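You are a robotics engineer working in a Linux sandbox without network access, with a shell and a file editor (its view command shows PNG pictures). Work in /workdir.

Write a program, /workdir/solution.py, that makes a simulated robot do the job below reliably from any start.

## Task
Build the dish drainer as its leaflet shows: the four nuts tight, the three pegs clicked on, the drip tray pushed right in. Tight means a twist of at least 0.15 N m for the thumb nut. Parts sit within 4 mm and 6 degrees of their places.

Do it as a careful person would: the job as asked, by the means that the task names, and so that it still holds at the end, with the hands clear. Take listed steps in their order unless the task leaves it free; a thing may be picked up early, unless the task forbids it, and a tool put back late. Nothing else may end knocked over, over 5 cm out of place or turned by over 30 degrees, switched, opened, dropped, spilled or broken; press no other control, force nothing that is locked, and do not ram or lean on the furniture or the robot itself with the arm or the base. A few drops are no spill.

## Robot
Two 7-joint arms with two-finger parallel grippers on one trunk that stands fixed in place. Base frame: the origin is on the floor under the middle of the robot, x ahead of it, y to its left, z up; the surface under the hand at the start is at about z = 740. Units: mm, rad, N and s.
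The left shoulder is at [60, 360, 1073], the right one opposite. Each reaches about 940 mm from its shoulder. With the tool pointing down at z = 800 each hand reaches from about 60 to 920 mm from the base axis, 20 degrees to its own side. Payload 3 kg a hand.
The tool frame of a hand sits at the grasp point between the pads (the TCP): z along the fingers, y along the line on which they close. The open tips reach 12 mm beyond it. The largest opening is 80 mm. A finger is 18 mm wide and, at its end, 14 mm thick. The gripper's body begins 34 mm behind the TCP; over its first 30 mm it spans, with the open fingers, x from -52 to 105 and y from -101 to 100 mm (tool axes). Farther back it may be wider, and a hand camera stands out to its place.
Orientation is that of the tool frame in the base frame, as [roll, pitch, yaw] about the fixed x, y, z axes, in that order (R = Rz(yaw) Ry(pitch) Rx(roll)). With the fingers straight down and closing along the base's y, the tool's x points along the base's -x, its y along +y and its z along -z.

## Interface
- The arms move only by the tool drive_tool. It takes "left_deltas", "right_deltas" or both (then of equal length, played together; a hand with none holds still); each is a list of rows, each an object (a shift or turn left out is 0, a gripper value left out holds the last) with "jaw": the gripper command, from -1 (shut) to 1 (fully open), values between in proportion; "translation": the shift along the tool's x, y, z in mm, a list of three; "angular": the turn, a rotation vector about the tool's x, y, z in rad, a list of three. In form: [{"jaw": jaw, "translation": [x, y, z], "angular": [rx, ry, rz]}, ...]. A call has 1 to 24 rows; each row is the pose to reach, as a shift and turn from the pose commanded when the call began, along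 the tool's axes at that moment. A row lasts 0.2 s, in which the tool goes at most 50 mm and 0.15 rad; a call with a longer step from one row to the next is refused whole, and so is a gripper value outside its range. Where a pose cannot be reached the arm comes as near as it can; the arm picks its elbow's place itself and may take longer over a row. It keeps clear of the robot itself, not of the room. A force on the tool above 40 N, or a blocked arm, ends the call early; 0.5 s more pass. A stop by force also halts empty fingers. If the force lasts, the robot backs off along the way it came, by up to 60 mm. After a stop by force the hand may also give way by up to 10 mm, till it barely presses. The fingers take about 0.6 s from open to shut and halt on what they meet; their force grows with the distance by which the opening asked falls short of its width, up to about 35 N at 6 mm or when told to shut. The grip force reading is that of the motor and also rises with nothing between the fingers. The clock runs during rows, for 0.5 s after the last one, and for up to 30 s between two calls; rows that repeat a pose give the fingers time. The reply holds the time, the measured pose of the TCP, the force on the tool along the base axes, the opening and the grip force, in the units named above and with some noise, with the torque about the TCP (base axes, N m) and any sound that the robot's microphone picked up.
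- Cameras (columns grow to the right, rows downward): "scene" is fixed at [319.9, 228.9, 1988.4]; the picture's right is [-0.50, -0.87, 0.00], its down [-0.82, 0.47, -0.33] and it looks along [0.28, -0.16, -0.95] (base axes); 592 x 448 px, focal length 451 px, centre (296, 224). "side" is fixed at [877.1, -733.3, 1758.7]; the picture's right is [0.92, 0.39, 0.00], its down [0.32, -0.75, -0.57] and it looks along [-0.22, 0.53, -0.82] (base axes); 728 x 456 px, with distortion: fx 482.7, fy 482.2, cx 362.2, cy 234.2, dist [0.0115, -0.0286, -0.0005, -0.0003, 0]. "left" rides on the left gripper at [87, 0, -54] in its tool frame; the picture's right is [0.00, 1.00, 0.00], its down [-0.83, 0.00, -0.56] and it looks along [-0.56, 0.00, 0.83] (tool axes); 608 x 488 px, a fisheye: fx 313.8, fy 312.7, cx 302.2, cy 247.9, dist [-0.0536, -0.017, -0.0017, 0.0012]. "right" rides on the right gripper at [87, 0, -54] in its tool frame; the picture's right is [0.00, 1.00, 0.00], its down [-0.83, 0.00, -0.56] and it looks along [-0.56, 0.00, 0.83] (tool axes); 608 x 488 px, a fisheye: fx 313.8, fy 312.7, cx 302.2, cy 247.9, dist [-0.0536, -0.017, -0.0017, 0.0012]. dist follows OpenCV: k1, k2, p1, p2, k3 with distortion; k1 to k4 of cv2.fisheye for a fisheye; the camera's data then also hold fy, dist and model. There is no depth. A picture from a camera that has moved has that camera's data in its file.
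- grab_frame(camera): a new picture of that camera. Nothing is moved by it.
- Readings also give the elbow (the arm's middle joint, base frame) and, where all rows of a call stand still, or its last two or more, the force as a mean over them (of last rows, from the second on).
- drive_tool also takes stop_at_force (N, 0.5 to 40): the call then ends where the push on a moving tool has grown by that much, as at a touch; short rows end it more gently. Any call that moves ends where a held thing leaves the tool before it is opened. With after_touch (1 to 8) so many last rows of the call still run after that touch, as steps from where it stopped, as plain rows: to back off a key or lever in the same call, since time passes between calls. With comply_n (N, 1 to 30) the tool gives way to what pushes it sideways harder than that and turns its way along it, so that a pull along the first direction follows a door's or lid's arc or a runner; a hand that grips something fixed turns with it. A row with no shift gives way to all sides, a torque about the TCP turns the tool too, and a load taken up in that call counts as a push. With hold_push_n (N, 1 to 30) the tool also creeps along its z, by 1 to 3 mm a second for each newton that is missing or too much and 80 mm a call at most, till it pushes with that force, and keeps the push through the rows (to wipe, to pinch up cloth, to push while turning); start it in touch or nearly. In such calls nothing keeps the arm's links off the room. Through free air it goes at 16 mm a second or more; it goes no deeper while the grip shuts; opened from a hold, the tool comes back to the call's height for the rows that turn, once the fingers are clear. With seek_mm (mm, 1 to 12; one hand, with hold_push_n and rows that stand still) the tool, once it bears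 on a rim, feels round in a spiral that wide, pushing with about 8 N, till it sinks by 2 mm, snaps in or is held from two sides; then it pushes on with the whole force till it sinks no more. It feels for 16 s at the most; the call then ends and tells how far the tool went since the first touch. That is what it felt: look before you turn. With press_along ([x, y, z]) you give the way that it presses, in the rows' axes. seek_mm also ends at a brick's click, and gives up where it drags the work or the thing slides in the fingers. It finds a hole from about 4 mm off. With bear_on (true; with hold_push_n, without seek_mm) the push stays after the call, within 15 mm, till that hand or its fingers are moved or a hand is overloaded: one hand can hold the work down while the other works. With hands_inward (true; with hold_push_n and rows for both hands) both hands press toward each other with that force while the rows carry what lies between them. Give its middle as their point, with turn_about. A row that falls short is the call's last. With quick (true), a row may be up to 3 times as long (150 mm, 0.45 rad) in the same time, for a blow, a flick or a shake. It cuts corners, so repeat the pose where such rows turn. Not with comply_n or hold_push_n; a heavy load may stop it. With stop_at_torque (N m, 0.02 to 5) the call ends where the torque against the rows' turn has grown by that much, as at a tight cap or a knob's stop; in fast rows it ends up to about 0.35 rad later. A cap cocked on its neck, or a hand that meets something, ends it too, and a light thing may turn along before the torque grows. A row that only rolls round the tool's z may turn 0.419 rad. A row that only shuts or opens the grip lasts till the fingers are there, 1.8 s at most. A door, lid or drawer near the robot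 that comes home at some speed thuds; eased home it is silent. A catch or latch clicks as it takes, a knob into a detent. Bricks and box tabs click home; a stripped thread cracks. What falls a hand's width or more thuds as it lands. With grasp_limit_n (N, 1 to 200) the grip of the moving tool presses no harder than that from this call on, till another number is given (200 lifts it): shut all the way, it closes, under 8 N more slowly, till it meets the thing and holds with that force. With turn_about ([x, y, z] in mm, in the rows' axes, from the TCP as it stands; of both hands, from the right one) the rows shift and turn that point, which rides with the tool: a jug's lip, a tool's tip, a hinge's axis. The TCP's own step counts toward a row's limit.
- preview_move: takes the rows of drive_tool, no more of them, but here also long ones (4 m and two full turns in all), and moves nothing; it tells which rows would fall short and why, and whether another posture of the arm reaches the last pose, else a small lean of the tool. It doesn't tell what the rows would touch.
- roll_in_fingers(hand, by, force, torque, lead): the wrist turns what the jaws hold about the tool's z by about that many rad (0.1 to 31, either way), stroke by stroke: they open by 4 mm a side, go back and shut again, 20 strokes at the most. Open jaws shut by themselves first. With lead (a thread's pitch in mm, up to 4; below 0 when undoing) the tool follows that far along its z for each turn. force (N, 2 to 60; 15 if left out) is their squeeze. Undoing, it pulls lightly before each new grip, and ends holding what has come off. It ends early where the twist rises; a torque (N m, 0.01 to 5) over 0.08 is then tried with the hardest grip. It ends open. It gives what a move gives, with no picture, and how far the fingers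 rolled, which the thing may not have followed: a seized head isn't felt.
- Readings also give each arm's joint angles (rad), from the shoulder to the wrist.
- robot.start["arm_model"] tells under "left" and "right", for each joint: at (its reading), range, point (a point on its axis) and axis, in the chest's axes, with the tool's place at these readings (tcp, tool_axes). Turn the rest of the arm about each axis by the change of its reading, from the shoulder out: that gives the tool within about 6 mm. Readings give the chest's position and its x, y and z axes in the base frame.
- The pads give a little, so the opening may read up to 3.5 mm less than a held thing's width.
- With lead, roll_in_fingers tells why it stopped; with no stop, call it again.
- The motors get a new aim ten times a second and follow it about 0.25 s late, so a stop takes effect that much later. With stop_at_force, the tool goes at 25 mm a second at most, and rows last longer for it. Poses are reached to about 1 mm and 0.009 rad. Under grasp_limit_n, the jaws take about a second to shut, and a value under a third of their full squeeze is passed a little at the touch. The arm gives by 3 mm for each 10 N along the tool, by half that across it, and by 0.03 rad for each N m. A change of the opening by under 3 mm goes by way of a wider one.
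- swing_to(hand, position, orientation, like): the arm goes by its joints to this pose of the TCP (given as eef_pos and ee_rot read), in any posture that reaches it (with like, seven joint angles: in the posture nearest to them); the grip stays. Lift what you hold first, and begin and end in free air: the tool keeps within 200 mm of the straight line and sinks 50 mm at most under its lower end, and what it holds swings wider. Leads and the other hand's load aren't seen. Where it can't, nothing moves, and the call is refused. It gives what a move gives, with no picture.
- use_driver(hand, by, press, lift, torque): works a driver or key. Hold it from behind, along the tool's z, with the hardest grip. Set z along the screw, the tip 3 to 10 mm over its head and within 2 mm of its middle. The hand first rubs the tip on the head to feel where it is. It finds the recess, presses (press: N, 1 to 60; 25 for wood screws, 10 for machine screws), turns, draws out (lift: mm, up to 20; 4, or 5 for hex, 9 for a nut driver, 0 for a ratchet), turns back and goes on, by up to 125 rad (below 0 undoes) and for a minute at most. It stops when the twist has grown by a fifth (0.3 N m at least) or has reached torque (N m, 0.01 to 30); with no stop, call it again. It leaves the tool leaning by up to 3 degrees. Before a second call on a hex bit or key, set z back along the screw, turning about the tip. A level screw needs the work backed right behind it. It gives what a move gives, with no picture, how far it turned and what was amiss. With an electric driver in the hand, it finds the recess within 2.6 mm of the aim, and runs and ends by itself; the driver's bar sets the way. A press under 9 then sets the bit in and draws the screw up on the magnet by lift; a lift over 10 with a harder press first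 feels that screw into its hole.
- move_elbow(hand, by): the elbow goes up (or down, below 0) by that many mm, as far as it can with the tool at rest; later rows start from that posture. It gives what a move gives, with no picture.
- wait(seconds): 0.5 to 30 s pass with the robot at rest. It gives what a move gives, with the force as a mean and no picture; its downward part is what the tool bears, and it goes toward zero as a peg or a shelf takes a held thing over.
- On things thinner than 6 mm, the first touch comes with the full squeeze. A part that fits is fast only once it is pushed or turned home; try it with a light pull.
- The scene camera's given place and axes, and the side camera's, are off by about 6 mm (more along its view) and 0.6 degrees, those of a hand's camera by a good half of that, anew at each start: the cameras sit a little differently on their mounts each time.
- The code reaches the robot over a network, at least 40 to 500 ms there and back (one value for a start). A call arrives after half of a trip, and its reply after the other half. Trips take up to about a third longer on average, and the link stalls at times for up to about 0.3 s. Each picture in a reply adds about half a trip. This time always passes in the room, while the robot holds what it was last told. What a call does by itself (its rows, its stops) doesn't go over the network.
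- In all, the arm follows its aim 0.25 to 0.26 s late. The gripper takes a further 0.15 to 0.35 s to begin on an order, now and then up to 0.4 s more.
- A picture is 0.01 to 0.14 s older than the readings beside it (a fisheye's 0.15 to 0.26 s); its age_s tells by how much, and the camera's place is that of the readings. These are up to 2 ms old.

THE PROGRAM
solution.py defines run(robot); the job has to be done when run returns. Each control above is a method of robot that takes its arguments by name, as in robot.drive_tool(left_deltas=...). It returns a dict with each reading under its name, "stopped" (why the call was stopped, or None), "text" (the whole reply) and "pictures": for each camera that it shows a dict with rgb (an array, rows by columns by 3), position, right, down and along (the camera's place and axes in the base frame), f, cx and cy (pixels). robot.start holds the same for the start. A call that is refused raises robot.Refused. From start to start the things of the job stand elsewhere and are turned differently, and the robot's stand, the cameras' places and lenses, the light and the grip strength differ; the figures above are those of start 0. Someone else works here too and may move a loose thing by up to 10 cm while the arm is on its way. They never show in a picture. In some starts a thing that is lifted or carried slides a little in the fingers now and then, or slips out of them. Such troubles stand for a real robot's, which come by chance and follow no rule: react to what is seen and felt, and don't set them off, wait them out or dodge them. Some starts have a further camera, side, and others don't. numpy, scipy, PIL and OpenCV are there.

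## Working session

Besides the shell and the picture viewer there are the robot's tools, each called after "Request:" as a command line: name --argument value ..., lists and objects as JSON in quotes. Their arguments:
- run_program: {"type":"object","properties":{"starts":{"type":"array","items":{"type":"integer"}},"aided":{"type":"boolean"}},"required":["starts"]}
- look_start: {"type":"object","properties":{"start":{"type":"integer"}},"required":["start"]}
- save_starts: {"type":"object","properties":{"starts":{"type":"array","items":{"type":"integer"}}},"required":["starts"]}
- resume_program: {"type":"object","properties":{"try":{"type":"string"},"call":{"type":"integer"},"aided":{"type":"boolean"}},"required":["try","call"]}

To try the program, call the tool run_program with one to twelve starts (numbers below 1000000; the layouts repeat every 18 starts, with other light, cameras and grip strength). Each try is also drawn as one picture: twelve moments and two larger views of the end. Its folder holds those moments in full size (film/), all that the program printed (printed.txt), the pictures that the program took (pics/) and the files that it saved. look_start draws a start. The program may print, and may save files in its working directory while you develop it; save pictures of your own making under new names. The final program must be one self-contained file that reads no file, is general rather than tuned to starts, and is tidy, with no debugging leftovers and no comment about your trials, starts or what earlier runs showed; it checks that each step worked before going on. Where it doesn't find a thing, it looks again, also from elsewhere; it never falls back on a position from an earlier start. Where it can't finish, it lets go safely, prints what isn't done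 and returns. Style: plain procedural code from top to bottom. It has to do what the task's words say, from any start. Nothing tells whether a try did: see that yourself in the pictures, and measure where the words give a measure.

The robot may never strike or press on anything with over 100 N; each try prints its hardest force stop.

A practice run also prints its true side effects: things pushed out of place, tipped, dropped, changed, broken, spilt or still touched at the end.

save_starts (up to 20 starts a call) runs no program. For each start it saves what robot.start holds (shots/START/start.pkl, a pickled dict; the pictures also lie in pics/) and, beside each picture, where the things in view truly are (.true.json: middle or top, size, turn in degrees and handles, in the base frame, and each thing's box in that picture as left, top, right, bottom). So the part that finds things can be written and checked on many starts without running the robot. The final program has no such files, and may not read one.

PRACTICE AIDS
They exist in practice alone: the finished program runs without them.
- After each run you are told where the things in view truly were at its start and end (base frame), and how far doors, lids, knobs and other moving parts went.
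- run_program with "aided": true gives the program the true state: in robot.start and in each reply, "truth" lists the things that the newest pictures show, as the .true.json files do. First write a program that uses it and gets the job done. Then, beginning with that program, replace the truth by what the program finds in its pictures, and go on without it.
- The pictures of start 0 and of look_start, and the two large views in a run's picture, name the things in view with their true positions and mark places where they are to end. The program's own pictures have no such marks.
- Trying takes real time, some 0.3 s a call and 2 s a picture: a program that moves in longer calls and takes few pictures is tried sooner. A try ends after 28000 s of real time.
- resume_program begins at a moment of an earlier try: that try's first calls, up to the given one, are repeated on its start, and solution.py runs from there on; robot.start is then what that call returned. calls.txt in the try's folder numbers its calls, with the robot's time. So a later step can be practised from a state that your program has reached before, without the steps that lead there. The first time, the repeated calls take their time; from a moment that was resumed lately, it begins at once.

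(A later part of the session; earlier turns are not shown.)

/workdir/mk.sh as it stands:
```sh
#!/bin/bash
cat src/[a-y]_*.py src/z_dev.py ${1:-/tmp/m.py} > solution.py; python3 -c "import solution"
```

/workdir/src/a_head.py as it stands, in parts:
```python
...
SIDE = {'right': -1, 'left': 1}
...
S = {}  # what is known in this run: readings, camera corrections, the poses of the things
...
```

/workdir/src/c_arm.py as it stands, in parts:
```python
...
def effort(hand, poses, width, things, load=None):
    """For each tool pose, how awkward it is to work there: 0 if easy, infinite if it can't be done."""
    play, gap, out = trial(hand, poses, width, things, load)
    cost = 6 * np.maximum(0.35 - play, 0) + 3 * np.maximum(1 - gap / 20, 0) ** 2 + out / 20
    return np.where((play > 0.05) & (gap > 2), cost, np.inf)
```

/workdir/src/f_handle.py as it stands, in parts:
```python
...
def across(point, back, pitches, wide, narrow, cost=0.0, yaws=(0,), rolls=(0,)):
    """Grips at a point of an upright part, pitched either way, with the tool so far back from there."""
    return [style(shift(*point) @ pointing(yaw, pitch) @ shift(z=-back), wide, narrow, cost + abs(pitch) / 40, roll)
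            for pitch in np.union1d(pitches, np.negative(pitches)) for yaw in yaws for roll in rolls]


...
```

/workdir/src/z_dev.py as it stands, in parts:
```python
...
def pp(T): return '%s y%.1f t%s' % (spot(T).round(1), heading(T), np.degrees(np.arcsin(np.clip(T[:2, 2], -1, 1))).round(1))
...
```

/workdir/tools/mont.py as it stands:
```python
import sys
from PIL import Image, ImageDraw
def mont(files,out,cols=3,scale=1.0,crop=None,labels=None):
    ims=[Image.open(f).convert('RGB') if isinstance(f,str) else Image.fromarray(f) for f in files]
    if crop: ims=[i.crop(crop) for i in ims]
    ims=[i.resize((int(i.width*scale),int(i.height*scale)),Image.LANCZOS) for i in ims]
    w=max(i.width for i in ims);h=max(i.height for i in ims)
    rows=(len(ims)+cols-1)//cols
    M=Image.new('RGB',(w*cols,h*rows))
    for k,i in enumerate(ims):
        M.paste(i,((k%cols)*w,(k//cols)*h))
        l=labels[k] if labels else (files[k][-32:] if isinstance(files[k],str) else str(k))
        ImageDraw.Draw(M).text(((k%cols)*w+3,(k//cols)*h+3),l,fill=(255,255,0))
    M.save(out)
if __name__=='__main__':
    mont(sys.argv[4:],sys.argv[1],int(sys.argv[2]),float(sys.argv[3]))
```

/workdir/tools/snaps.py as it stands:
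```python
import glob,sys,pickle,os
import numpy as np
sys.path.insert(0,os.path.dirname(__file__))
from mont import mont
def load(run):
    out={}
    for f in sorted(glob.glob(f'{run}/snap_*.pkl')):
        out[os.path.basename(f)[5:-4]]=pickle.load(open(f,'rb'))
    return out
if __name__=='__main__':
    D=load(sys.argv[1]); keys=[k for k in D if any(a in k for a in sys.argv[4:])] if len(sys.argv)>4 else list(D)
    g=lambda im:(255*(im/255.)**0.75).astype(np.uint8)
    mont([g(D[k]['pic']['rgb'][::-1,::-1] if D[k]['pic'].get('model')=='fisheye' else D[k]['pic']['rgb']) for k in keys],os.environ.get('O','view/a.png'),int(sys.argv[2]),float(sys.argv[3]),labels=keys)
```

```bash
cd /workdir && cat src/f_handle.py src/z_dev.py; cat /tmp/m0.py
```

```text
# ---------------------------------------------------------------- taking parts and setting them down

STANDOFF = 50.0  # a hand comes to a part, and leaves it, along this much of its own axis


def style(grip, wide, narrow, cost=0.0, roll=0):
    """A way to hold a part: the tool's pose in its axes, the opening before and after, and how much it
    is disliked.  With a roll the hand comes askew, and the part swings into line as the fingers shut."""
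    return {'grip': grip, 'reach': grip @ turn(x=roll), 'wide': wide, 'narrow': narrow, 'cost': cost + abs(roll) / 12}


def across(point, back, pitches, wide, narrow, cost=0.0, yaws=(0,), rolls=(0,)):
    """Grips at a point of an upright part, pitched either way, with the tool so far back from there."""
    return [style(shift(*point) @ pointing(yaw, pitch) @ shift(z=-back), wide, narrow, cost + abs(pitch) / 40, roll)
            for pitch in np.union1d(pitches, np.negative(pitches)) for yaw in yaws for roll in rolls]


STYLES = {
    'frame': [style(shift(8.4, 85 * s, FRAME_RIM) @ turn(x=-12 * s) @ shift(z=-14) @ pointing(yaw), 28, 3.5)
              for s in (-1, 1) for yaw in (0, 180)],
    'basket': [style(shift(x, 85 * s, BASKET_RIM) @ turn(x=-7.7 * s) @ shift(z=-10) @ pointing(yaw), 24, 3, cost)
               for x, s, cost in ((25.3, -1, 0), (8.4, 1, 2)) for yaw in (0, 180)],
    'tray': [style(shift(119.5 * s, y, 16.5 + abs(pitch) / 12) @ pointing(90, pitch), 20, 3, abs(y + 30) / 100 + abs(pitch) / 30)
             for s in (-1, 1) for y in (-50, -30, -10) for pitch in (-18, 0, 18)]
            + [style(shift(x, -83.5, 17) @ pointing(yaw), 18, 3, 0.4 + abs(x) / 100) for x in (-55, 0, 55) for yaw in (0, 180)],
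    'cup': [way for y in (0, -20, 20) for way in across((0, y, 88), 0, (0, 12, 25, 38), 76, 56, abs(y) / 50, (90,))]
           + [way for x in (0, -11, 11) for way in across((x, 41, 93), 0, (0, 25), 22, 2, 2, (0, 180), (0, -14, 14))],
    'post': across((0, 0, 140), 0, (0, 15, 28, 40), 36, 12) + across((0, 0, 130), 8, (55, 70, 90), 30, 12, 1),
    'peg': across((0, 0, 44), 0, (0, 15, 30), 34, 12) + across((0, 0, 14), 6, (65, 75, 90), 38, 21, 1),
    'nut': across((0, 0, 8.5), 6, (0,), 42, 25) + across((0, 0, 8.5), 6, (15, 30, 45, 60, 75, 90), 40, 25, 1.5)
           + across((0, 0, 8.5), 10, (0, 15, 30, 45), 40, 25, 1.8),
}
TRAY_HANDLE = [style(shift(0, -117.5, 18) @ pointing(yaw, pitch), 70, 50) for yaw, pitch in ((90, 22), (90, 30), (270, -14), (270, -24))]


def spins(kind):
    """The turns about its own axis that leave a part looking the same."""
    return np.array([turn(z=360 * k / SYMMETRY[kind]) for k in range(SYMMETRY[kind])])


def plan(thing, paths, styles=None, lifted=True):
    """The easiest way to grip a part and lead it along one of these paths of poses, or None."""
    kind, things, best = thing['kind'], others(thing), {'cost': np.inf}
    routes = np.array([np.array(path) @ spin for path in paths for spin in spins(kind)])
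    for way in sorted(styles or STYLES[kind], key=lambda way: way['cost']):
        for hand in SIDE:
            cost = way['cost'] + 0.2 * (hand != S['hand'])
            if cost >= best['cost']:
                continue
            poses = thing['pose'] @ spins(kind) @ way['reach']
            taking = np.max([effort(hand, T, way['wide'], things)
                             for T in (poses, poses @ shift(z=-STANDOFF), raised(poses, lifted * lift(kind)))], 0)
            if cost + taking.min() >= best['cost']:
                continue
            poses = routes @ way['grip']
            leading = effort(hand, poses.reshape(-1, 4, 4), way['wide'], things).reshape(len(routes), -1).max(1)
            inward = spot(S['frame']['pose']) - poses[:, 0, :3, 3]
            leading += 0.25 * (1 + np.sum(poses[:, 0, :3, 0] * inward, 1) / np.linalg.norm(inward, axis=1))
            cost += taking.min() + leading.min()
            if cost < best['cost']:
                path, spin = divmod(leading.argmin(), SYMMETRY[kind])
                best = {'cost': cost, 'hand': hand, 'style': way, 'from': thing['pose'] @ spins(kind)[taking.argmin()],
                        'path': path, 'spin': spins(kind)[spin]}
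    return best if 'hand' in best else None


def lift(kind):
    """How far a part is raised before it is carried anywhere."""
    return max(45, ENTRY[kind] + 25)


def close_on(thing, way):
    """Brings the hand round a part, if that is still where it was seen, and shuts it."""
    hand, kind, wide = way['hand'], thing['kind'], way['style']['wide']
    target = way['from'] @ way['style']['reach']
    travel(hand, target @ shift(z=-STANDOFF), wide)
    pics = unhidden([picture(hand)], thing)
    T = fit(pics, kind, thing['pose'], (0, 1), (5, 3, 2))
    if 'seat' not in thing and (agreement(pics, kind, T) < 0.35 or apart(T, thing['pose'])[0] > 3.5):
        raise Trouble('the %s is no longer where it was seen' % kind)
    if move(hand, target, stride=12, rest=1, stop_at_force=8) and apart(tool(hand), target)[0] > 6:
        raise Trouble('the fingers met something on their way to the %s' % kind)
    if not S['reading']['stopped']:
        settle(hand, target, within=0.5)
    narrow = way['style']['narrow']
    if not max(narrow / 3, narrow - 3) < grip(hand, 0, grasp_limit_n=200) < narrow + 4:
        grip(hand, wide)
        raise Trouble('the fingers did not get the %s' % kind)
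    miss = inv(target) @ tool(hand)
    thing.update(pose=way['from'], home=way['from'], style=way['style'],
                 grip=way['style']['grip'] @ shift(*spot(miss) * [1, 0, 1]) @ turn(y=np.degrees(rotvec(miss)[1])))


def take(thing, paths):
    """Picks a part up in such a way that it can go along one of the paths.  Gives that way, or None."""
    locate(thing)
    way = plan(thing, paths)
    if way:
        close_on(thing, way)
        S['load'] = thing
        if move(way['hand'], raised(aim(way['hand']), lift(thing['kind'])), stride=12, rest=1, stop_at_force=20):
            raise Trouble('the %s is caught on something' % thing['kind'])
        regard()
    return way


def regard():
    """Notes how the load really sits in the fingers: it may hang askew or have slid.  Gives the picture."""
    hand, load = S['hand'], S['load']
    kind, pics, T = load['kind'], [picture(hand)], load['pose']
    share = agreement(pics, kind, T)
    if SYMMETRY[kind] == 1:
        margin, guesses = 0, [(tool(hand) @ turn(x=a) @ inv(load['grip']), ANY_WAY) for a in (0, 5, -5, 10, -10, 15, -15)]
    else:
        margin, guesses = 0.15, [(raised(T, -drop), free) for free in ((2,), ANY_WAY) for drop in (0, 7)]
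    for guess, free in guesses:
        guess = fit(pics, kind, guess, free, (10, 6, 4, 3, 2, 2))
        if agreement(pics, kind, guess) > max(share + margin, SURE):
            T, share = guess, agreement(pics, kind, guess)
        if share > 0.8:
            break
    load.update(pose=T, grip=inv(T) @ tool(hand))
    return pics


def height_over(goal):
    return S['load']['pose'][2, 3] - goal[2, 3]


def lower(goal, entry, limit=4):
    """Lets the load down toward its goal until it bears, well aimed from this height on."""
    hand, G = S['hand'], S['load']['grip']
    above = raised(goal, entry + 4) @ G
    if not move(hand, above, stride=8, rest=1, stop_at_force=limit + 1):
        settle(hand, above, spot(inv(G)), within=0.35)
        move(hand, raised(aim(hand), -entry - 8), stride=3, rest=2, stop_at_force=limit)


def sink(goal):
    """Lowers the load into what guides it, feeling round for the opening if need be.  Tells whether it is in."""
    hand, kind = S['hand'], S['load']['kind']
    lower(goal, ENTRY[kind])
    if height_over(goal) > max(GUIDED[kind], ENTRY[kind] - 8) and height_over(goal) < ENTRY[kind] + 8 and kind != 'basket':
        drive(hand, [aim(hand)] * 2, hold_push_n=5, seek_mm=4, press_along=(-tool(hand)[2, :3]).tolist())
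    if height_over(goal) > GUIDED[kind] or kind == 'basket':
        regard()
    return height_over(goal) < GUIDED[kind] and apart(S['load']['pose'], placed(goal, spot(S['load']['pose'])))[1] < (1.5 if kind == 'basket' else 20)


def release():
    """Opens the hand and draws it back."""
    hand, load = S['hand'], S['load']
    S['load'] = None
    grip(hand, load['style']['wide'])
    move(hand, aim(hand) @ shift(z=-STANDOFF), stride=15)


def put_down(goal):
    """Sets the load down where nothing has to fit, or a post into a holder."""
    hand, load = S['hand'], S['load']
    if load['kind'] == 'frame':
        load['grip'] = load['style']['grip']
    travel(hand, raised(goal, lift(load['kind'])) @ load['grip'])
    if load['kind'] == 'frame':
        move(hand, raised(goal, -3) @ load['grip'], stride=6, rest=2, stop_at_force=15)
    elif load['kind'] == 'post':
        sink(goal)
    else:
        lower(goal, 3)
    release()
    load['pose'] = goal


def free_places(thing):
    """Poses on bare, flat ground in which a small part is out of the way and easy to reach."""
    size = np.linalg.norm((points_of([thing]) - middle(thing))[:, :2], axis=1).max()
    flat = (S['off_boards'] < -size - 5) | (S['off_boards'] > size + 15) & (S['off_table'] < -size)
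    site = distance_from(area(*[apply(S['site'], block(*box)) for box in SITE]))
    room = np.minimum(distance_from(footprints(others(thing))), site - 40) - size
    score = np.where(flat & (room > 25), np.minimum(room, 60) - np.linalg.norm(GRID - [540, -300], axis=2) / 10, -np.inf)
    rest = placed(thing['pose'] if lean(thing['pose']) > 60 else turn(z=heading(thing['pose'])), [0, 0, 0])
    rest = shift(*-apply(rest, MIDDLE[thing['kind']])[:2], -apply(rest, cloud(thing['kind']))[:, 2].min()) @ rest
    places = []
    while score.max() > -np.inf and len(places) < 5:
        cell = np.unravel_index(score.argmax(), score.shape)
        places += [shift(*GRID[cell], ground(GRID[cell])) @ turn(z=yaw) @ rest
                   for yaw in (range(0, 360, 45) if lean(rest) > 60 or thing['kind'] == 'cup' else [0])]
        score[np.linalg.norm(GRID - GRID[cell], axis=2) < 50] = -np.inf
    return places


def set_aside(thing):
    """Moves a nut, a peg or the cup to a free place."""
    places = free_places(thing)
    way = places and take(thing, [[place, raised(place, lift(thing['kind']))] for place in places])
    if not way:
        raise Trouble('the %s cannot be moved to a free place' % thing['kind'])
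    put_down(places[way['path']] @ way['spin'])


def hover(base, seat, height):
    """Holds the load this high over its seat on the base, with a fresh look at both.  Gives the seat's pose."""
    hand, load, checked = S['hand'], S['load'], False
    for _ in range(5):
        target = raised(base['pose'] @ seat, height) @ load['grip']
        if apart(tool(hand), target)[0] > 20:
            travel(hand, target)
        else:
            move(hand, target, stride=8, swing=3, rest=2)
        if not follow_drainer(regard()) and not checked:
            checked = locate_drainer()
        far, angle = apart(raised(base['pose'] @ seat, height), load['pose'])
        if far < 3 and angle < 1.5:
            return base['pose'] @ seat
    raise Trouble('the %s cannot be lined up with its place' % load['kind'])

import pickle, time, sys
np.set_printoptions(suppress=True, linewidth=200, precision=2)
L, R = 'left', 'right'
ORIGIN = {'drainer frame': (-28.5, 0, -36), 'drainer drip tray': (0, 16, -12), 'upper basket': (0, 8.5, -26.3), 'drainer cutlery cup': (0, 0, -50),
          'square post': (0, 0, -83.5), 'thumb nut': (0, 0, -9.4), 'glass peg': (0, 0, -31)}
KIND = {'drainer frame': 'frame', 'drainer drip tray': 'tray', 'upper basket': 'basket', 'drainer cutlery cup': 'cup', 'square post': 'post', 'thumb nut': 'nut', 'glass peg': 'peg'}
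def truth(name, T=None):
    out = []
    for t in T or S['robot'].start['truth']:
        if name in t['name'] and t['name'] in ORIGIN:
            P = shift(*t['centre']) @ turn(z=t['yaw']) @ shift(*ORIGIN[t['name']]); P[2, 3] = t['foot_top_z'][0]; out.append(P)
    return out
def pp(T): return '%s y%.1f t%s' % (spot(T).round(1), heading(T), np.degrees(np.arcsin(np.clip(T[:2, 2], -1, 1))).round(1))
def now(): return '%6.1f #%d' % (S['reading']['time_s'], S.get('calls', 0))
def log(*a): print(now(), '  ' * S.get('depth', 0), *a)
def true_near(thing):
    c = middle(thing); T = [t for t in S.get('truth', []) if KIND.get(t['name']) == thing['kind']]
    if not T: return ''
    t = min(T, key=lambda t: np.linalg.norm(t['centre'] - c)); o = -np.array(ORIGIN[t['name']])
    return 'ERR %s y%.0f tilt %s' % ((apply(thing['pose'], o) - t['centre']).round(1), wrap(heading(thing['pose']) - t['yaw'], 360 / SYMMETRY[thing['kind']]), t['tilt'])
def wrapped(name, before=None, after=None, nest=False):
    f = globals()[name]
    def g(*a, **k):
        if before: before(*a, **k)
        S['depth'] = S.get('depth', 0) + nest
        try: r = f(*a, **k)
        finally: S['depth'] = S.get('depth', 0) - nest
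        if after: after(r, *a, **k)
        return r
    globals()[name] = g
def _called(r, name, **k):
    t = S['reading']['text']; h = S['hand']
    extra = [l for l in t.split('\n') if l and not l.startswith(('stopped', 'left_', 'right_', 'chest', 'time', 'truth', 'left joints', 'right joints'))]
    if (r and not any(w in r for w in ('force on the tool changed', 'torque grew'))) or extra: log('!', name, (r or '')[:230], extra, spot(tool(h)), force(h))
def _count(*a, **k): S['calls'] = S.get('calls', 0) + 1
wrapped('call', _count, _called)
_prepared = prepared
def picture(hand):
    _count(); r = S['robot'].grab_frame(camera=hand); S['truth'] = r.get('truth', [])
    pic = prepared(hand, r['pictures'][hand], S['reading'])
    with open('shot_%04d.pkl' % S['calls'], 'wb') as f:
        pickle.dump({'pic': {k: v for k, v in r['pictures'][hand].items() if k != 'rgb'}, 'png': cv2.imencode('.png', pic['rgb'])[1], 'hand': hand, 'truth': S['truth'],
                     'read': {k: v for k, v in S['reading'].items() if k not in ('pictures', 'truth')},
                     'S': {k: S.get(k) for k in ('mount', 'things', 'load', 'frame', 'table', 'calibrated', 'neutral', 'hand')}}, f)
    return pic
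def checkpoint(step, *a):
    log('==', step.__name__, *a)
    with open('state_%04d.pkl' % S.get('calls', 0), 'wb') as f:
        pickle.dump({k: v for k, v in S.items() if k not in ('robot', 'reading', 'clouds', 'truth')}, f)
wrapped('persist', checkpoint)
wrapped('calibrate', None, lambda r, pics: log('calibrated', pp(S['frame']['pose']), {h: (m * [1, 1, 1, 1e3, 1e3, 1e3]).round(1) for h, m in S['mount'].items()}))
wrapped('search', None, lambda r, kind, *a: log('found', kind, [pp(t['pose']) for t in r]))
wrapped('choose_site', None, lambda r: log('site', pp(r[0]), [t['kind'] for t in r[1]]))
wrapped('locate', None, lambda r, t: log('located', t['kind'], pp(t['pose']), '%.2f' % agreement(r, t['kind'], t['pose']), true_near(t)))
wrapped('find_again', lambda t: log('FIND AGAIN', t['kind']))
wrapped('locate_drainer', lambda: log('LOCATE DRAINER'))
wrapped('set_aside', lambda t: log('set aside', t['kind']), nest=True)
wrapped('recover', lambda: log('RECOVER'), nest=True)
def _closed(r, t, way):
    G = way['style']['grip']; log('closed', way['hand'], t['kind'], 'cost %.1f' % way['cost'], 'pitch %.0f' % (180 - lean(G)), 'w', opening(way['hand']), 'path', way['path'])
wrapped('close_on', None, _closed)
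def _regard0(): S['g0'] = S['load']['pose']
wrapped('regard', _regard0, lambda r: log('regard', pp(inv(S['g0']) @ S['load']['pose']) if S['g0'] is not S['load']['pose'] else 'same', '%.2f' % agreement(r, S['load']['kind'], S['load']['pose']), true_near(S['load'])))
def _follow0(pics): S['f0'] = S['frame']['pose']
wrapped('follow_drainer', _follow0, lambda r, pics: log('drainer', pp(inv(S['f0']) @ S['frame']['pose']) if r else 'NOT SEEN', len(pics)))
wrapped('lower', None, lambda r, goal, *a: log('lowered', pp(inv(goal) @ S['load']['pose']), force(S['hand']), bool(S['reading']['stopped'])))
wrapped('click_on', None, lambda r, goal: log('clicked', r, pp(inv(goal) @ S['load']['pose']), force(S['hand'])))
wrapped('seen_on_seat', None, lambda r, t: log('on seat', t['kind'], 'NOT SEEN' if r is None else pp(r), true_near(t)))
def _rolled(r, hand, angle, down=0, regrip=False, **k):
    j = S['reading'][hand + '_joint angles'][6]
    if not regrip: S['turned'] = S.get('turned', 0) + abs(j - S['j0'])
    if r: log('roll stopped', '%.1f' % S['turned'], spot(tool(hand)), force(hand), S['reading'][hand + '_moment'])
wrapped('roll', lambda hand, *a, **k: S.update(j0=S['reading'][hand + '_joint angles'][6]), _rolled)
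wrapped('make_tight', None, lambda r, hand: log('tight', r, 'turned %.1f' % S.pop('turned', 0), 'twist %.2f' % twist(hand), spot(tool(hand)), force(hand)))
```

```bash
cd /workdir && cat src/g_steps.py
```

```text
# ---------------------------------------------------------------- the steps of the leaflet

# The room that the drainer, its cup holder and the tray's way into it take up, in the frame's axes.
SITE = np.array([(-152, 152, -113, 97, 0, 1), (140, 209, -49, 49, 0, 1), (-121, 121, -317, -85, 0, 1)], float)
ELBOW_ROOM = {'nut': 62, 'peg': 62, 'cup': 40, 'post': 40, 'holder': 25, 'tray': 20, 'basket': 20}
TRAY_PATH = [shift(0, -200, 30), shift(0, -200, 2.5), shift(0, -155, 2)]
TIGHT = 0.23  # N m
THREAD = 1.0  # mm for each turn


def site_costs(sites, slack=0):
    """How badly each of these poses suits the frame, and for each the small parts that would have to make room."""
    feet = np.array([[x, y, 0, 1] for x in (-140, 0, 140) for y in (-85, 0, 85)])
    lane = np.array([[x, y, 0, 1] for x in (-121, 0, 121) for y in (-160, -220, -280, -317)])
    feet, lane = (sites @ feet.T).transpose(0, 2, 1), (sites @ lane.T).transpose(0, 2, 1)
    clear = np.minimum(on_map('off_boards', feet).min(1) - 12, on_map('off_boards', lane).min(1))
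    firm = np.maximum(on_map('off_table', feet).max(1) + 10, on_map('off_table', lane[:, ::4]).max(1) - 25)
    costs = np.where((clear > 14 - slack) & (firm < slack), np.maximum(30 - clear, 0) / 15 + np.maximum(firm + 25, 0) / 25, np.inf)
    blockers = [[] for _ in sites]
    for thing in others(S['frame']):
        points = points_of([thing]) * [1, 1, 0]
        points = points[np.unique(np.round(points / 15), axis=0, return_index=True)[1]]
        for k in np.flatnonzero(np.isfinite(costs)):
            if gap_to_boxes((points - spot(sites[k]) * [1, 1, 0]) @ sites[k, :3, :3], SITE) < ELBOW_ROOM[thing['kind']] - slack:
                costs[k] += 1.5 if thing['kind'] in ('nut', 'peg', 'cup') else np.inf
                blockers[k].append(thing)
    return costs, blockers


def choose_site():
    """The pose for the frame, its front toward the robot, in which the rest of the work is easiest."""
    sites = np.array([shift(x, y, S['table']) @ turn(z=yaw)
                      for x in range(520, 760, 25) for y in range(-140, 150, 14) for yaw in range(-108, -71, 9)])
    costs, blockers = site_costs(sites)
    costs += np.abs(sites[:, 0, 3] - 570) / 100 + np.abs(sites[:, 0, 0]) * 1.5
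    best = (np.inf, None)
    for k in np.argsort(costs)[:40]:
        if costs[k] >= best[0]:
            break
        things = others(S['frame'], *blockers[k]) + [{'kind': 'frame', 'pose': sites[k]}]

        def ease(hand, kind, paths, styles):
            poses = np.array([T @ spin @ way['grip'] for way in styles for spin in spins(kind)[::1 + SYMMETRY[kind] // 8] for T in paths])
            rest = [thing for thing in things if thing['kind'] != kind]
            return effort(hand, sites[k] @ poses, styles[0]['wide'], rest).reshape(-1, len(paths)).max(1).min()

        cost = costs[k] + ease('left', 'tray', TRAY_PATH, STYLES['tray'][4::9])
        cost += min(ease(hand, 'tray', [TRAY_PATH[-1], shift()], TRAY_HANDLE) for hand in SIDE)
        cost += ease('right', 'cup', SEATS['cup'], STYLES['cup'][:7])
        for seat in SEATS['nut']:
            cost += min(ease(hand, 'nut', [SEATS['basket'][0] @ seat], STYLES['nut'][:1]) + (hand == 'left') for hand in SIDE)
        best = min(best, (cost, k), key=lambda item: item[0])
        S.get('dbg') and print(pp(sites[k]), costs[k], cost)
    if best[1] is None:
        raise Trouble('there is no room to build in')
    return sites[best[1]], blockers[best[1]]


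def place_frame():
    """Stands the frame where there is room to slide the tray in from its front."""
    frame = S['frame']
    S['site'], blockers = choose_site()
    for thing in blockers:
        set_aside(thing)
    if not take(frame, [[S['site'], raised(S['site'], lift('frame'))]]):
        raise Trouble('the frame is out of reach')
    put_down(S['site'])
    frame['pose'] = S['site']
    locate(frame)
    if lean(frame['pose']) > 1 or site_costs(frame['pose'][None], 10)[0][0] == np.inf:
        raise Trouble('the frame does not stand where it should')
    frame['pose'] = shift(*spot(frame['pose'])[:2], S['table']) @ turn(z=heading(frame['pose']))
    S['site'] = frame['pose']


def start_tray():
    """Leads the tray by its side wall between the front legs, as far as the hand has room."""
    frame, tray = S['frame'], loose('tray')[0]
    if not take(tray, [frame['pose'] @ np.array(TRAY_PATH)]):
        raise Trouble('the tray cannot be brought to the frame')
    hand = S['hand']
    hover(frame, TRAY_PATH[1], 12)
    stages = np.array([frame['pose'] @ shift(0, y, 2) for y in range(-200, -99, 5)])
    room = np.isfinite(effort(hand, stages @ tray['grip'], 20, others(tray))) & (trial(hand, stages @ tray['grip'], 20, [frame])[1] > 10)
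    goal = stages[max(np.cumprod(room).sum() - 1, 9)]
    start, end = stages[0] @ tray['grip'], goal @ tray['grip']
    move(hand, start, stride=5, rest=1, stop_at_force=4)
    settle(hand, start, apply(inv(tray['grip']), [0, 85, 0]), within=0.4)
    move(hand, end, stride=5, rest=1, stop_at_force=5)
    if apart(tool(hand), end)[0] > 20:
        move(hand, start, stride=10)
        raise Trouble('the tray does not go in between the legs')
    move(hand, raised(aim(hand), -5), stride=2, rest=1, stop_at_force=2.5)
    release()
    tray.update(seat=0, pose=raised(goal, -2))


def seen_on_seat(thing):
    """Looks at a mounted part.  Gives its pose in its seat's axes, or None if it isn't seen there."""
    kind = thing['kind']
    pics = views(middle(thing), max(DISTANCE[kind], 200), thing)
    if not follow_drainer(pics):
        locate_drainer()
        pics = views(middle(thing), max(DISTANCE[kind], 200), thing)
    pics = unhidden(pics, thing)
    T = fit(pics, kind, thing['pose'], ON_TABLE if kind == 'tray' else LEVEL, (10, 6, 4, 2, 2))
    if agreement(pics, kind, T) < 0.45:
        return None
    thing['pose'] = T
    return inv(base_of(kind)['pose'] @ SEATS[kind][thing['seat']]) @ T


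def fit_tray():
    """Starts the tray if it is still loose, and pushes it by its handle up to the stop at the back of the frame."""
    if loose('tray'):
        start_tray()
    frame, tray = S['frame'], mounted('tray')[0]
    for _ in range(4):
        offset = seen_on_seat(tray)
        if offset is None:
            raise Trouble('the tray is not seen in the frame')
        if np.linalg.norm(spot(offset)) < 2.2:
            return
        way = plan(tray, [[frame['pose']]], TRAY_HANDLE, lifted=False)
        if not way:
            raise Trouble('the handle of the tray is out of reach')
        close_on(tray, way)
        S['load'] = tray
        near, home = (frame['pose'] @ shift(y=y) @ way['style']['grip'] for y in (max(offset[1, 3], -8), 2))
        if not move(way['hand'], near, stride=5, rest=1, stop_at_force=5):
            move(way['hand'], home, stride=1.2, rest=2, stop_at_force=2.5)
        release()
    raise Trouble('the tray does not go right in')


def base_of(kind):
    return mounted('basket')[0] if kind in ('nut', 'peg') else S['frame']


def fetch(kind, seats):
    """Picks up a part of this kind for one of these seats, making room first if need be.  Gives the way."""
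    paths = [[raised(base_of(kind)['pose'] @ seat, z) for z in (4 * (kind == 'nut'), lift(kind))] for seat in seats]
    parts = sorted(loose(kind), key=lambda thing: (lean(thing['pose']) < 45, thing['pose'][0, 3]))
    for thing in parts:
        way = take(thing, paths)
        if way:
            return way
    if kind in ('post', 'basket'):
        raise Trouble('the %s is out of reach' % kind)
    for thing in sorted(loose('nut', 'peg', 'cup'), key=lambda thing: apart(thing['pose'], parts[0]['pose'])[0]):
        if plan(thing, [[place] for place in free_places(thing)]):
            set_aside(thing)
            break
    raise Trouble('the %s had to be given room first' % kind)


def mount(kind):
    """Brings one more part of this kind onto a free seat."""
    free = [k for k in range(NUMBER[kind]) if k not in [thing['seat'] for thing in mounted(kind)]]
    way = fetch(kind, [SEATS[kind][k] for k in free])
    hand, thing, seat = S['hand'], S['load'], SEATS[kind][free[way['path']]] @ way['spin']
    for _ in range(3):
        goal = hover(base_of(kind), seat, ENTRY[kind] + (8 if kind == 'basket' else 20))
        if sink(goal) and (kind != 'peg' or click_on(goal)):
            break
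        move(hand, raised(aim(hand), ENTRY[kind] + 8 - height_over(goal)), stride=8)
    else:
        raise Trouble('the %s does not go into its place' % kind)
    thing['seat'] = free[way['path']]
    if kind == 'nut' and way['style'] is STYLES['nut'][0]:
        S['load'] = None
        return
    release()
    if kind in ('nut', 'peg'):
        return
    thing['pose'] = goal
    offset = seen_on_seat(thing)
    if offset is None or np.linalg.norm(spot(offset)) > 3.3:
        del thing['seat']
        raise Trouble('the %s does not sit in its place' % kind)


def click_on(goal):
    """Presses the peg down its pin.  Tells whether it has clicked home."""
    hand = S['hand']
    for limit in (13, 20):
        move(hand, raised(aim(hand), -height_over(goal) - limit / 3), stride=1.5, rest=2, stop_at_force=limit)
        if 'heard' in S['reading']['text'] and height_over(goal) < 6:
            return True
    regard()
    return height_over(goal) < 2


def twist(hand):
    """The torque with which the nut resists being tightened."""
    return -np.dot(S['reading'][hand + '_moment'], tool(hand)[:3, 2])


def roll(hand, angle, down=0.0, regrip=False, **options):
    """Rolls the hand about its axis, with a nut or (to grip it anew) round it.  Tells why it stopped, or None."""
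    count = int(abs(angle) / 0.41) + 1
    rows = [{'translation': [0, 0, down * k / count], 'angular': [0, 0, angle * k / count]} for k in range(1, count + 1)]
    if regrip:
        rows = [{'jaw': 35 / 40 - 1}] + rows + [rows[-1], dict(rows[-1], jaw=-1)]
    stopped = call('drive_tool', **{hand + '_deltas': rows}, **options)
    S['aim'][hand] = tool(hand)
    return stopped


def fit_nut():
    """Puts one more nut on its stud, runs it down stroke by stroke, and makes it tight."""
    if all('tight' in thing for thing in mounted('nut')):
        mount('nut')
    nut = next(thing for thing in mounted('nut') if 'tight' not in thing)
    seat = base_of('nut')['pose'] @ SEATS['nut'][nut['seat']]
    if opening(S['hand']) > 30:
        if seen_on_seat(nut) is None:
            del nut['seat']
            raise Trouble('the nut has not stayed on its stud')
        seat = base_of('nut')['pose'] @ SEATS['nut'][nut['seat']]
        nut['pose'] = shift(*spot(nut['pose']))
        way = plan(nut, [[nut['pose']]], STYLES['nut'][:1], lifted=False)
        if not way:
            raise Trouble('the nut is out of reach on its stud')
        close_on(nut, way)
    hand = S['hand']
    sense = np.sign(np.dot(S['robot'].start['arm_model'][hand]['axis'][6], S['robot'].start['arm_model'][hand]['tool_axes'][2]))
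    first, last = np.sort(sense * np.array(S['robot'].start['arm_model'][hand]['range'][6])) + [0.3, -0.3]
    centre, preload = spot(tool(hand)), 0.8
    for _ in range(16):
        room = last - sense * S['reading'][hand + '_joint angles'][6]
        down = min(room / (2 * np.pi) * THREAD + preload, tool(hand)[2, 3] - seat[2, 3] - 13.5)
        stopped = room > 0.3 and roll(hand, room, down, stop_at_torque=0.1)
        preload *= room <= 0.3
        room = last - sense * S['reading'][hand + '_joint angles'][6]
        if not stopped or room < 1.4:
            roll(hand, -2 if stopped else room - (last - first), regrip=True, grasp_limit_n=12)
            settle(hand, placed(pointing(heading(tool(hand) @ inv(pointing(0)))), [*centre[:2], tool(hand)[2, 3]]), within=1.0, tries=1)
        if stopped and make_tight(hand):
            break
    else:
        raise Trouble('the nut does not get tight')
    nut.update(tight=True, pose=seat)
    S['load'] = nut
    release()
    nut['pose'] = seat


def make_tight(hand):
    """Turns a seated nut on in small steps with the hardest grip.  Tells whether the twist has risen enough."""
    grip(hand, 0, grasp_limit_n=200)
    twists = [0, 0]
    for _ in range(20):
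        roll(hand, 0.06)
        twists.append(twist(hand))
        if np.mean(twists[-2:]) > TIGHT:
            return True
    return False


def inspect():
    """Looks at every part on the drainer.  Gives the names of those that are not in their places."""
    offsets = [(thing['kind'], seen_on_seat(thing)) for thing in mounted('cup', 'nut', 'peg')]
    return [kind for kind, offset in offsets if offset is None or np.linalg.norm(spot(offset)) > 4]


def recover():
    """Gets the hand clear after a mishap, and puts back what it holds."""
    hand, load = S['hand'], S['load']
    if load and 'seat' in load:
        release()
    elif load:
        put_down(load['home'])
    else:
        if 5 < opening(hand) < 30:
            grip(hand, opening(hand) + 15)
        if tool(hand)[2, 3] < CEILING - STANDOFF:
            move(hand, aim(hand) @ shift(z=-STANDOFF / 2), stride=10, stop_at_force=10)


def persist(step, *arguments):
    """Does a step, and begins it anew if something goes wrong."""
    for attempt in range(5):
        try:
            if attempt:
                recover()
            return step(*arguments)
        except Trouble as trouble:
            print('Setback: %s.' % trouble)
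    raise Trouble


def build():
    persist(survey)
    persist(place_frame)
    persist(fit_tray)
    persist(mount, 'cup')
    while loose('post'):
        persist(mount, 'post')
    persist(mount, 'basket')
    while loose('nut'):
        persist(fit_nut)
    while loose('peg'):
        persist(mount, 'peg')
    persist(fit_tray)
    for kind in persist(inspect):
        print('Not done: a %s is not seen in its place.' % kind)


def run(robot):
    S.update(robot=robot, reading=robot.start, table=740.0, clouds={}, things=[], load=None, hand='left')
    S['aim'] = {hand: tool(hand) for hand in SIDE}
    try:
        build()
    except Trouble:
        print('Not done:', ', '.join(thing['kind'] for thing in loose(*SEATS)) or 'the last step')
        try:
            recover()
        except Trouble as trouble:
            print(trouble)
    park()
```

```bash
cd /workdir && cat tools/fake.py tools/why.py tools/dev.py; ls runs | tail -5
```

```text
"""kinematic dry run of the planner"""
from dev import *
import solution as sol
class Fake:
    class Refused(Exception): pass
    def __init__(s):
        s.start=dict(START0); s.r={k:v for k,v in START0.items() if k!='pictures'}; s.T={h:tool(h,START0) for h in SIDE}; s.total=0; s.narrow=0
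    def drive_tool(s,**k):
        h=L if 'left_deltas' in k else R; rows=k[h+'_deltas']; r=s.r=dict(s.r); assert 1<=len(rows)<=24
        pt,pa=np.zeros(3),np.zeros(3)
        for row in rows:
            t,a=np.array(row.get('translation',[0,0,0])),np.array(row.get('angular',[0,0,0]))
            d=(Rotation.from_rotvec(pa).inv()*Rotation.from_rotvec(a)).magnitude()
            assert np.linalg.norm(t-pt)<=50 and d<=(0.419 if not a[:2].any() else 0.15),(t-pt,d)
            pt,pa=t,a
            if 'jaw' in row: r[h+'_gripper_width']=max((row['jaw']+1)*40,s.narrow if row['jaw']==-1 else 0)
        s.T[h]=s.T[h]@placed(turn(*np.degrees(a)),t); q,play=postures(h,[s.T[h]])
        if play[0]<0.0: print('   PLAY',h,pp(s.T[h]),play,q)
        r[h+'_eef_pos']=spot(s.T[h]).tolist(); r[h+'_ee_rot']=Rotation.from_matrix(s.T[h][:3,:3]).as_euler('xyz').tolist(); r[h+'_joint angles']=q[0].tolist()
        r[h+'_elbow']=forward(h,q)[1][0,3].tolist(); r['time_s']+=len(rows)*0.2+0.9; r['stopped']=None; r['text']='heard: snap' if k.get('stop_at_force')==13 else ''
        r[h+'_moment']=[0,0,0.3]
        if 'stop_at_torque' in k:
            s.total+=a[2]
            if s.total>38: s.total=0; r['stopped']='torque grew'
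        return r
def dry(st):
    pics,things=calibrated(st,'survey','calib'); rob=Fake()
    S.update(robot=rob,reading=rob.r,things=things,frame=things[0],load=None,hand=L,floor=740,aim={h:tool(h,START0) for h in SIDE},calls=0)
    map_table(pics)
    S['things']+=[{'kind':'holder','pose':t['pose']} for t in loose('post')]
    for t in loose('nut','peg'): t['pose']=shift(*spot(t['pose']))
    for k,T in pickle.load(open('tools/fine.pkl','rb'))[st]: things[k]['pose']=T
    sol.survey=lambda:None
    sol.persist(place_frame); fast=os.environ.get('ONLY')
    sol.place_frame=lambda:None
    build()
LYING={'nut':40,'peg':100}
sol.picture=lambda h:{'tool':tool(h)}; sol.unhidden=lambda p,t:p; sol.agreement=lambda *a:1.0; sol.fit=lambda pics,kind,T,*a,**k:T
sol.pose_near=lambda pics,kind,T,*a:(T,1.0)
sol.views=lambda *a,**k:[None]
_c=sol.close_on
def co(t,way): S['robot'].narrow=way['style']['narrow']; _c(t,way)
sol.close_on=co
_l=sol.lower
def lo(goal,entry,limit=4): _l(goal,entry-4,limit)
os.chdir('/workdir')
sol.persist=lambda step,*a: (log('==',step.__name__,*a),step(*a))[1] if not S.get('retry') else None
def persist(step,*a):
    log('==',step.__name__,*a)
    for k in range(3):
        try: return step(*a)
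        except Trouble as e: print('SETBACK',e); sol.recover()
    raise Trouble
sol.persist=persist
_s=sol.seen_on_seat
def ss(t):
    if t['kind']!='tray': t['pose']=base_of(t['kind'])['pose']@SEATS[t['kind']][t['seat']]@shift(z=5*(t['kind']=='nut' and 'tight' not in t))
    return _s(t)
sol.seen_on_seat=ss
if __name__=='__main__':
    for st in map(int,sys.argv[1:]):
        t0=time.time(); print('######',st)
        try: dry(st)
        except Trouble: print('FAILED',st)
        print('###### cpu',time.time()-t0,'sim',S['reading']['time_s'])
from dev import *
def setup(st):
    pics,things=calibrated(st,'survey','calib')
    S.update(things=things,frame=things[0],load=None,hand=R,floor=740); map_table(pics)
    S['things']+=[{'kind':'holder','pose':t['pose']} for t in loose('post')]
    for t in loose('nut','peg'): t['pose']=shift(*spot(t['pose']))
    for k,T in pickle.load(open('tools/fine.pkl','rb'))[st]: things[k]['pose']=T
def why(thing,styles=None,top=4,hands=SIDE):
    rows=[]; kind=thing['kind']
    for w in styles or STYLES[kind]:
        for h in hands:
            P=thing['pose']@spins(kind)@w['reach']
            r=np.array([trial(h,T,w['wide'],others(thing)) for T in (P,P@shift(z=-50),raised(P,lift(kind)))])
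            for k in range(len(P)):
                play,gap,out=r[:,0,k].min(),r[:,1,k].min(),r[:,2,k].max()
                rows.append((max(0.05-play,0)*100+max(2-gap,0)*(play>-.2)+(6*max(.35-play,0)+3*max(1-gap/20,0)**2+out/20+w['cost'])/100,h,180-lean(w['grip']),np.degrees(np.arctan2(-P[k][1,0],-P[k][0,0])),P[k][:3,2].round(2),r[:,:,k].T.round(2).tolist()))
    print(kind,pp(thing['pose']))
    for r in sorted(rows,key=lambda r:r[0])[:top]: print('   %.3f %s pitch %.0f yaw %.0f'%r[:4],*r[4:])
if __name__=='__main__':
    for a in sys.argv[2:]:
        setup(int(a))
        for t in loose(sys.argv[1]):
            if sys.argv[1]=='cup' or np.linalg.norm(spot(t['pose'])[:2]-[60,-360])<300: print(a,end=' '); why(t,top=3,hands=[R])
import sys,pickle,types,time,glob,os
sys.path.insert(0,'/workdir'); sys.path.insert(0,'/workdir/tools')
from solution import *
import solution
from snaps import load
from mont import mont
START0=pickle.load(open('/workdir/shots/0/start.pkl','rb'))
S.update(mount={L:np.zeros(6),R:np.zeros(6)},calibrated=True,clouds={},table=740.0,things=[],load=None,hand=R,robot=types.SimpleNamespace(start=START0),reading=START0)
def pics_of(run,*names):
    D=load(run); out=[]
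    for k,d in D.items():
        if not names or any(n in k for n in names):
            if 'mount' in d: S['mount']=dict(d['mount'])
            p=prepared(d['pic']['hand'],d['pic'],d['read']); p['name']=k; out.append(p)
    return out
def shot(run,n,state=True):
    """picture number n (call number) of a run; restores the state of that moment"""
    d=pickle.load(open(f'/workdir/runs/{run}/shot_{n:04d}.pkl','rb'))
    if state: S.update(d['S']); S['reading']=d['read']; S['truth']=d['truth']
    p=prepared(d['hand'],dict(d['pic'],rgb=cv2.imdecode(d['png'],1)),d['read']); p['name']=f'{run} {n}'; p['truth']=d['truth']
    return p
def shots(run,a=0,b=9999): return [n for n in sorted(int(f[-8:-4]) for f in glob.glob(f'/workdir/runs/{run}/shot_*.pkl')) if a<=n<=b]
def restore(run,n):
    k=max(int(f[-8:-4]) for f in glob.glob(f'/workdir/runs/{run}/state_*.pkl') if int(f[-8:-4])<=n)
    S.update(pickle.load(open(f'/workdir/runs/{run}/state_{k:04d}.pkl','rb')))
def draw(pic,items,size=None,zoom=2,reach=2.5):
    im=cv2.resize((255*(pic['rgb']/255.)**0.75).astype(np.uint8),None,fx=zoom,fy=zoom,interpolation=cv2.INTER_CUBIC); allp=[]
    for kind,T in items:
        if kind=='holder': continue
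        m=matches(pic,kind,T,reach)
        for px,o,f in zip(m['pixel'],m['offset'],m['found']):
            c=(0,255,0) if f and abs(o)<1.3 else (255,0,0)
            x,y=np.round((px+.5)*zoom-.5).astype(int); im[max(y,0):y+1+(zoom>2),max(x,0):x+1+(zoom>2)]=c
        allp.append(m['pixel'])
    if size:
        P=np.vstack(allp+[np.zeros((0,2))]); c=(P.min(0)+P.max(0))/2*zoom if len(P) else np.array([300,240])*zoom
        x=int(np.clip(c[0]-size/2,0,im.shape[1]-size)); y=int(np.clip(c[1]-size/2,0,im.shape[0]-size)); im=im[y:y+size,x:x+size]
    return np.ascontiguousarray(im[::-1,::-1])
STARTS=(0,1,2,4,5,7,9,10,11,13,15,16)
def true_of(run):
    T=pickle.load(open(run+'/truth.pkl','rb'))
    return [{'kind':KIND[n],'pose':P} for n in KIND for P in truth(n,T)]
def calibrated(s,*names):
    S['calibrated']=True
    run=f'runs/020_start{s}'; pics=pics_of(run,*names); S['mount']=dict(pickle.load(open('tools/mounts.pkl','rb'))[s][0])
    return pics,true_of(run)
020_start2
020_start4
020_start5
020_start7
020_start9
```

View /workdir/view/lay0.png

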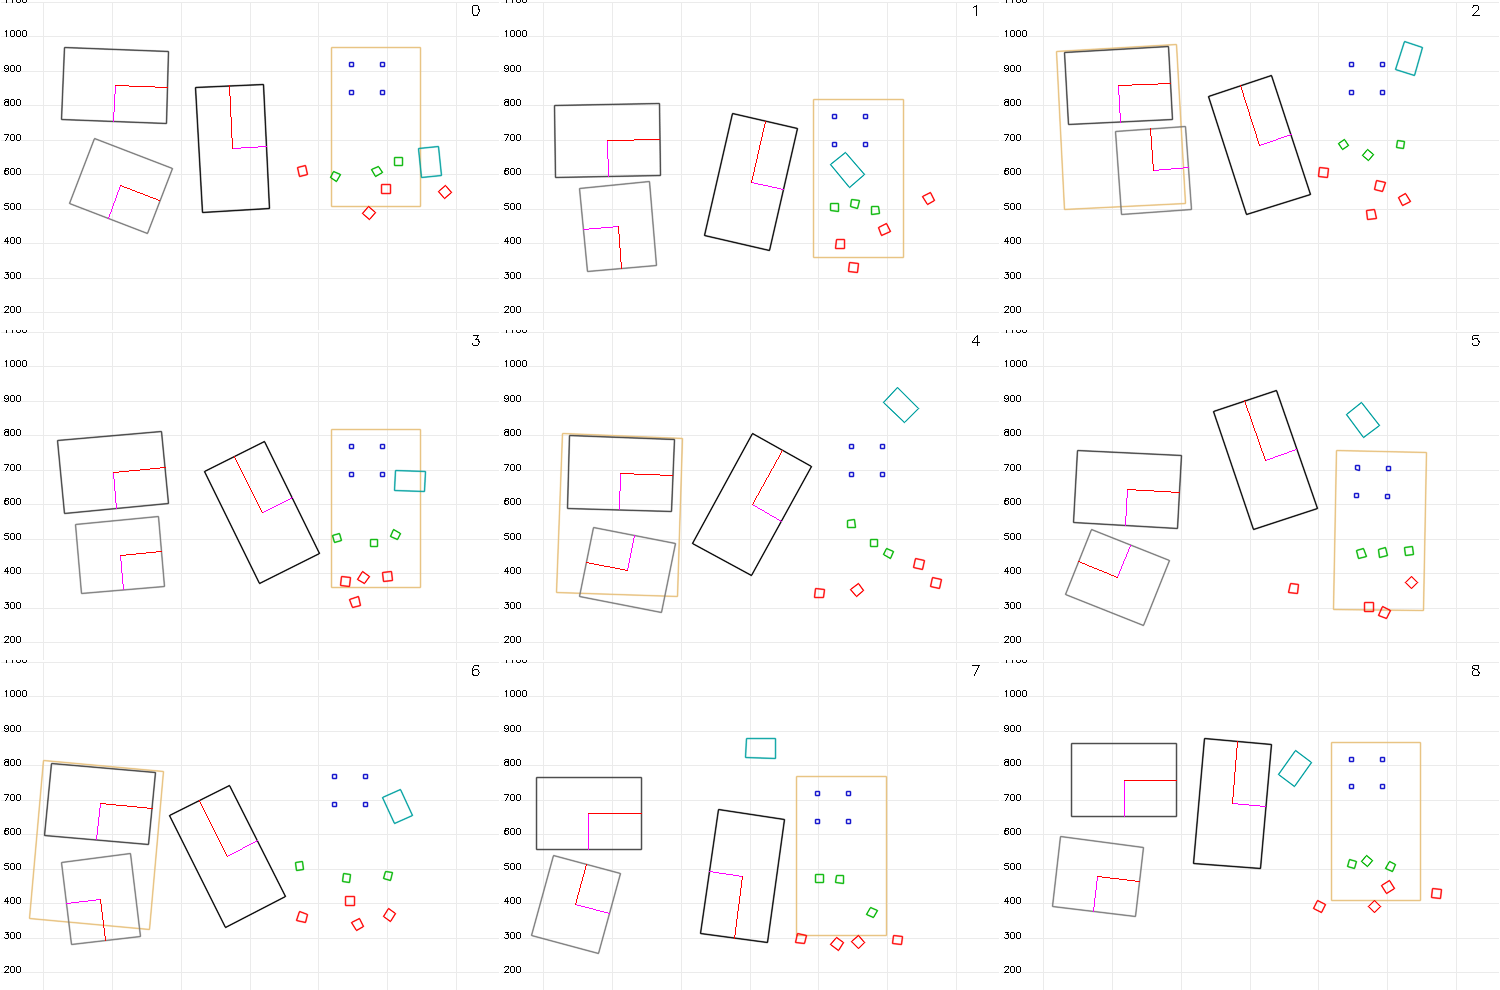

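```bash
cd /workdir && python3 - <<'E'
import re
p='src/f_handle.py'; s=open(p).read()
s=s.replace("""    'cup': [way for y in (0, -20, 20) for way in across((0, y, 88), 0, (0, 12, 25, 38), 76, 56, abs(y) / 50, (90,))]""",
"""    'cup': [way for y, z in ((0, 88), (-20, 88), (20, 88), (-28, 92), (28, 92))
            for way in across((0, y, z), 0, (0, 12, 19, 26, 38), 76, 56, abs(y) / 50 + (z - 88) / 8, (90,))]""")
open(p,'w').write(s)
p='src/c_arm.py'; s=open(p).read()
s=s.replace("""    cost = 6 * np.maximum(0.35 - play, 0) + 3 * np.maximum(1 - gap / 20, 0) ** 2 + out / 20
""","""    beyond = np.maximum(-SIDE[hand] * np.asarray(poses)[:, 1, 3] - 100, 0)
    cost = 6 * np.maximum(0.35 - play, 0) + 3 * np.maximum(1 - gap / 20, 0) ** 2 + out / 20 + beyond / 150
""")
open(p,'w').write(s)
p='src/g_steps.py'; s=open(p).read()
s=s.replace("""        S.get('dbg') and print(pp(sites[k]), costs[k], cost)
""","")
s=s.replace("STYLES['cup'][:7]","STYLES['cup'][:9]")
open(p,'w').write(s)
E
./mk.sh /tmp/m0.py; cat /tmp/m0.py | head
```

```text
(no output)
```

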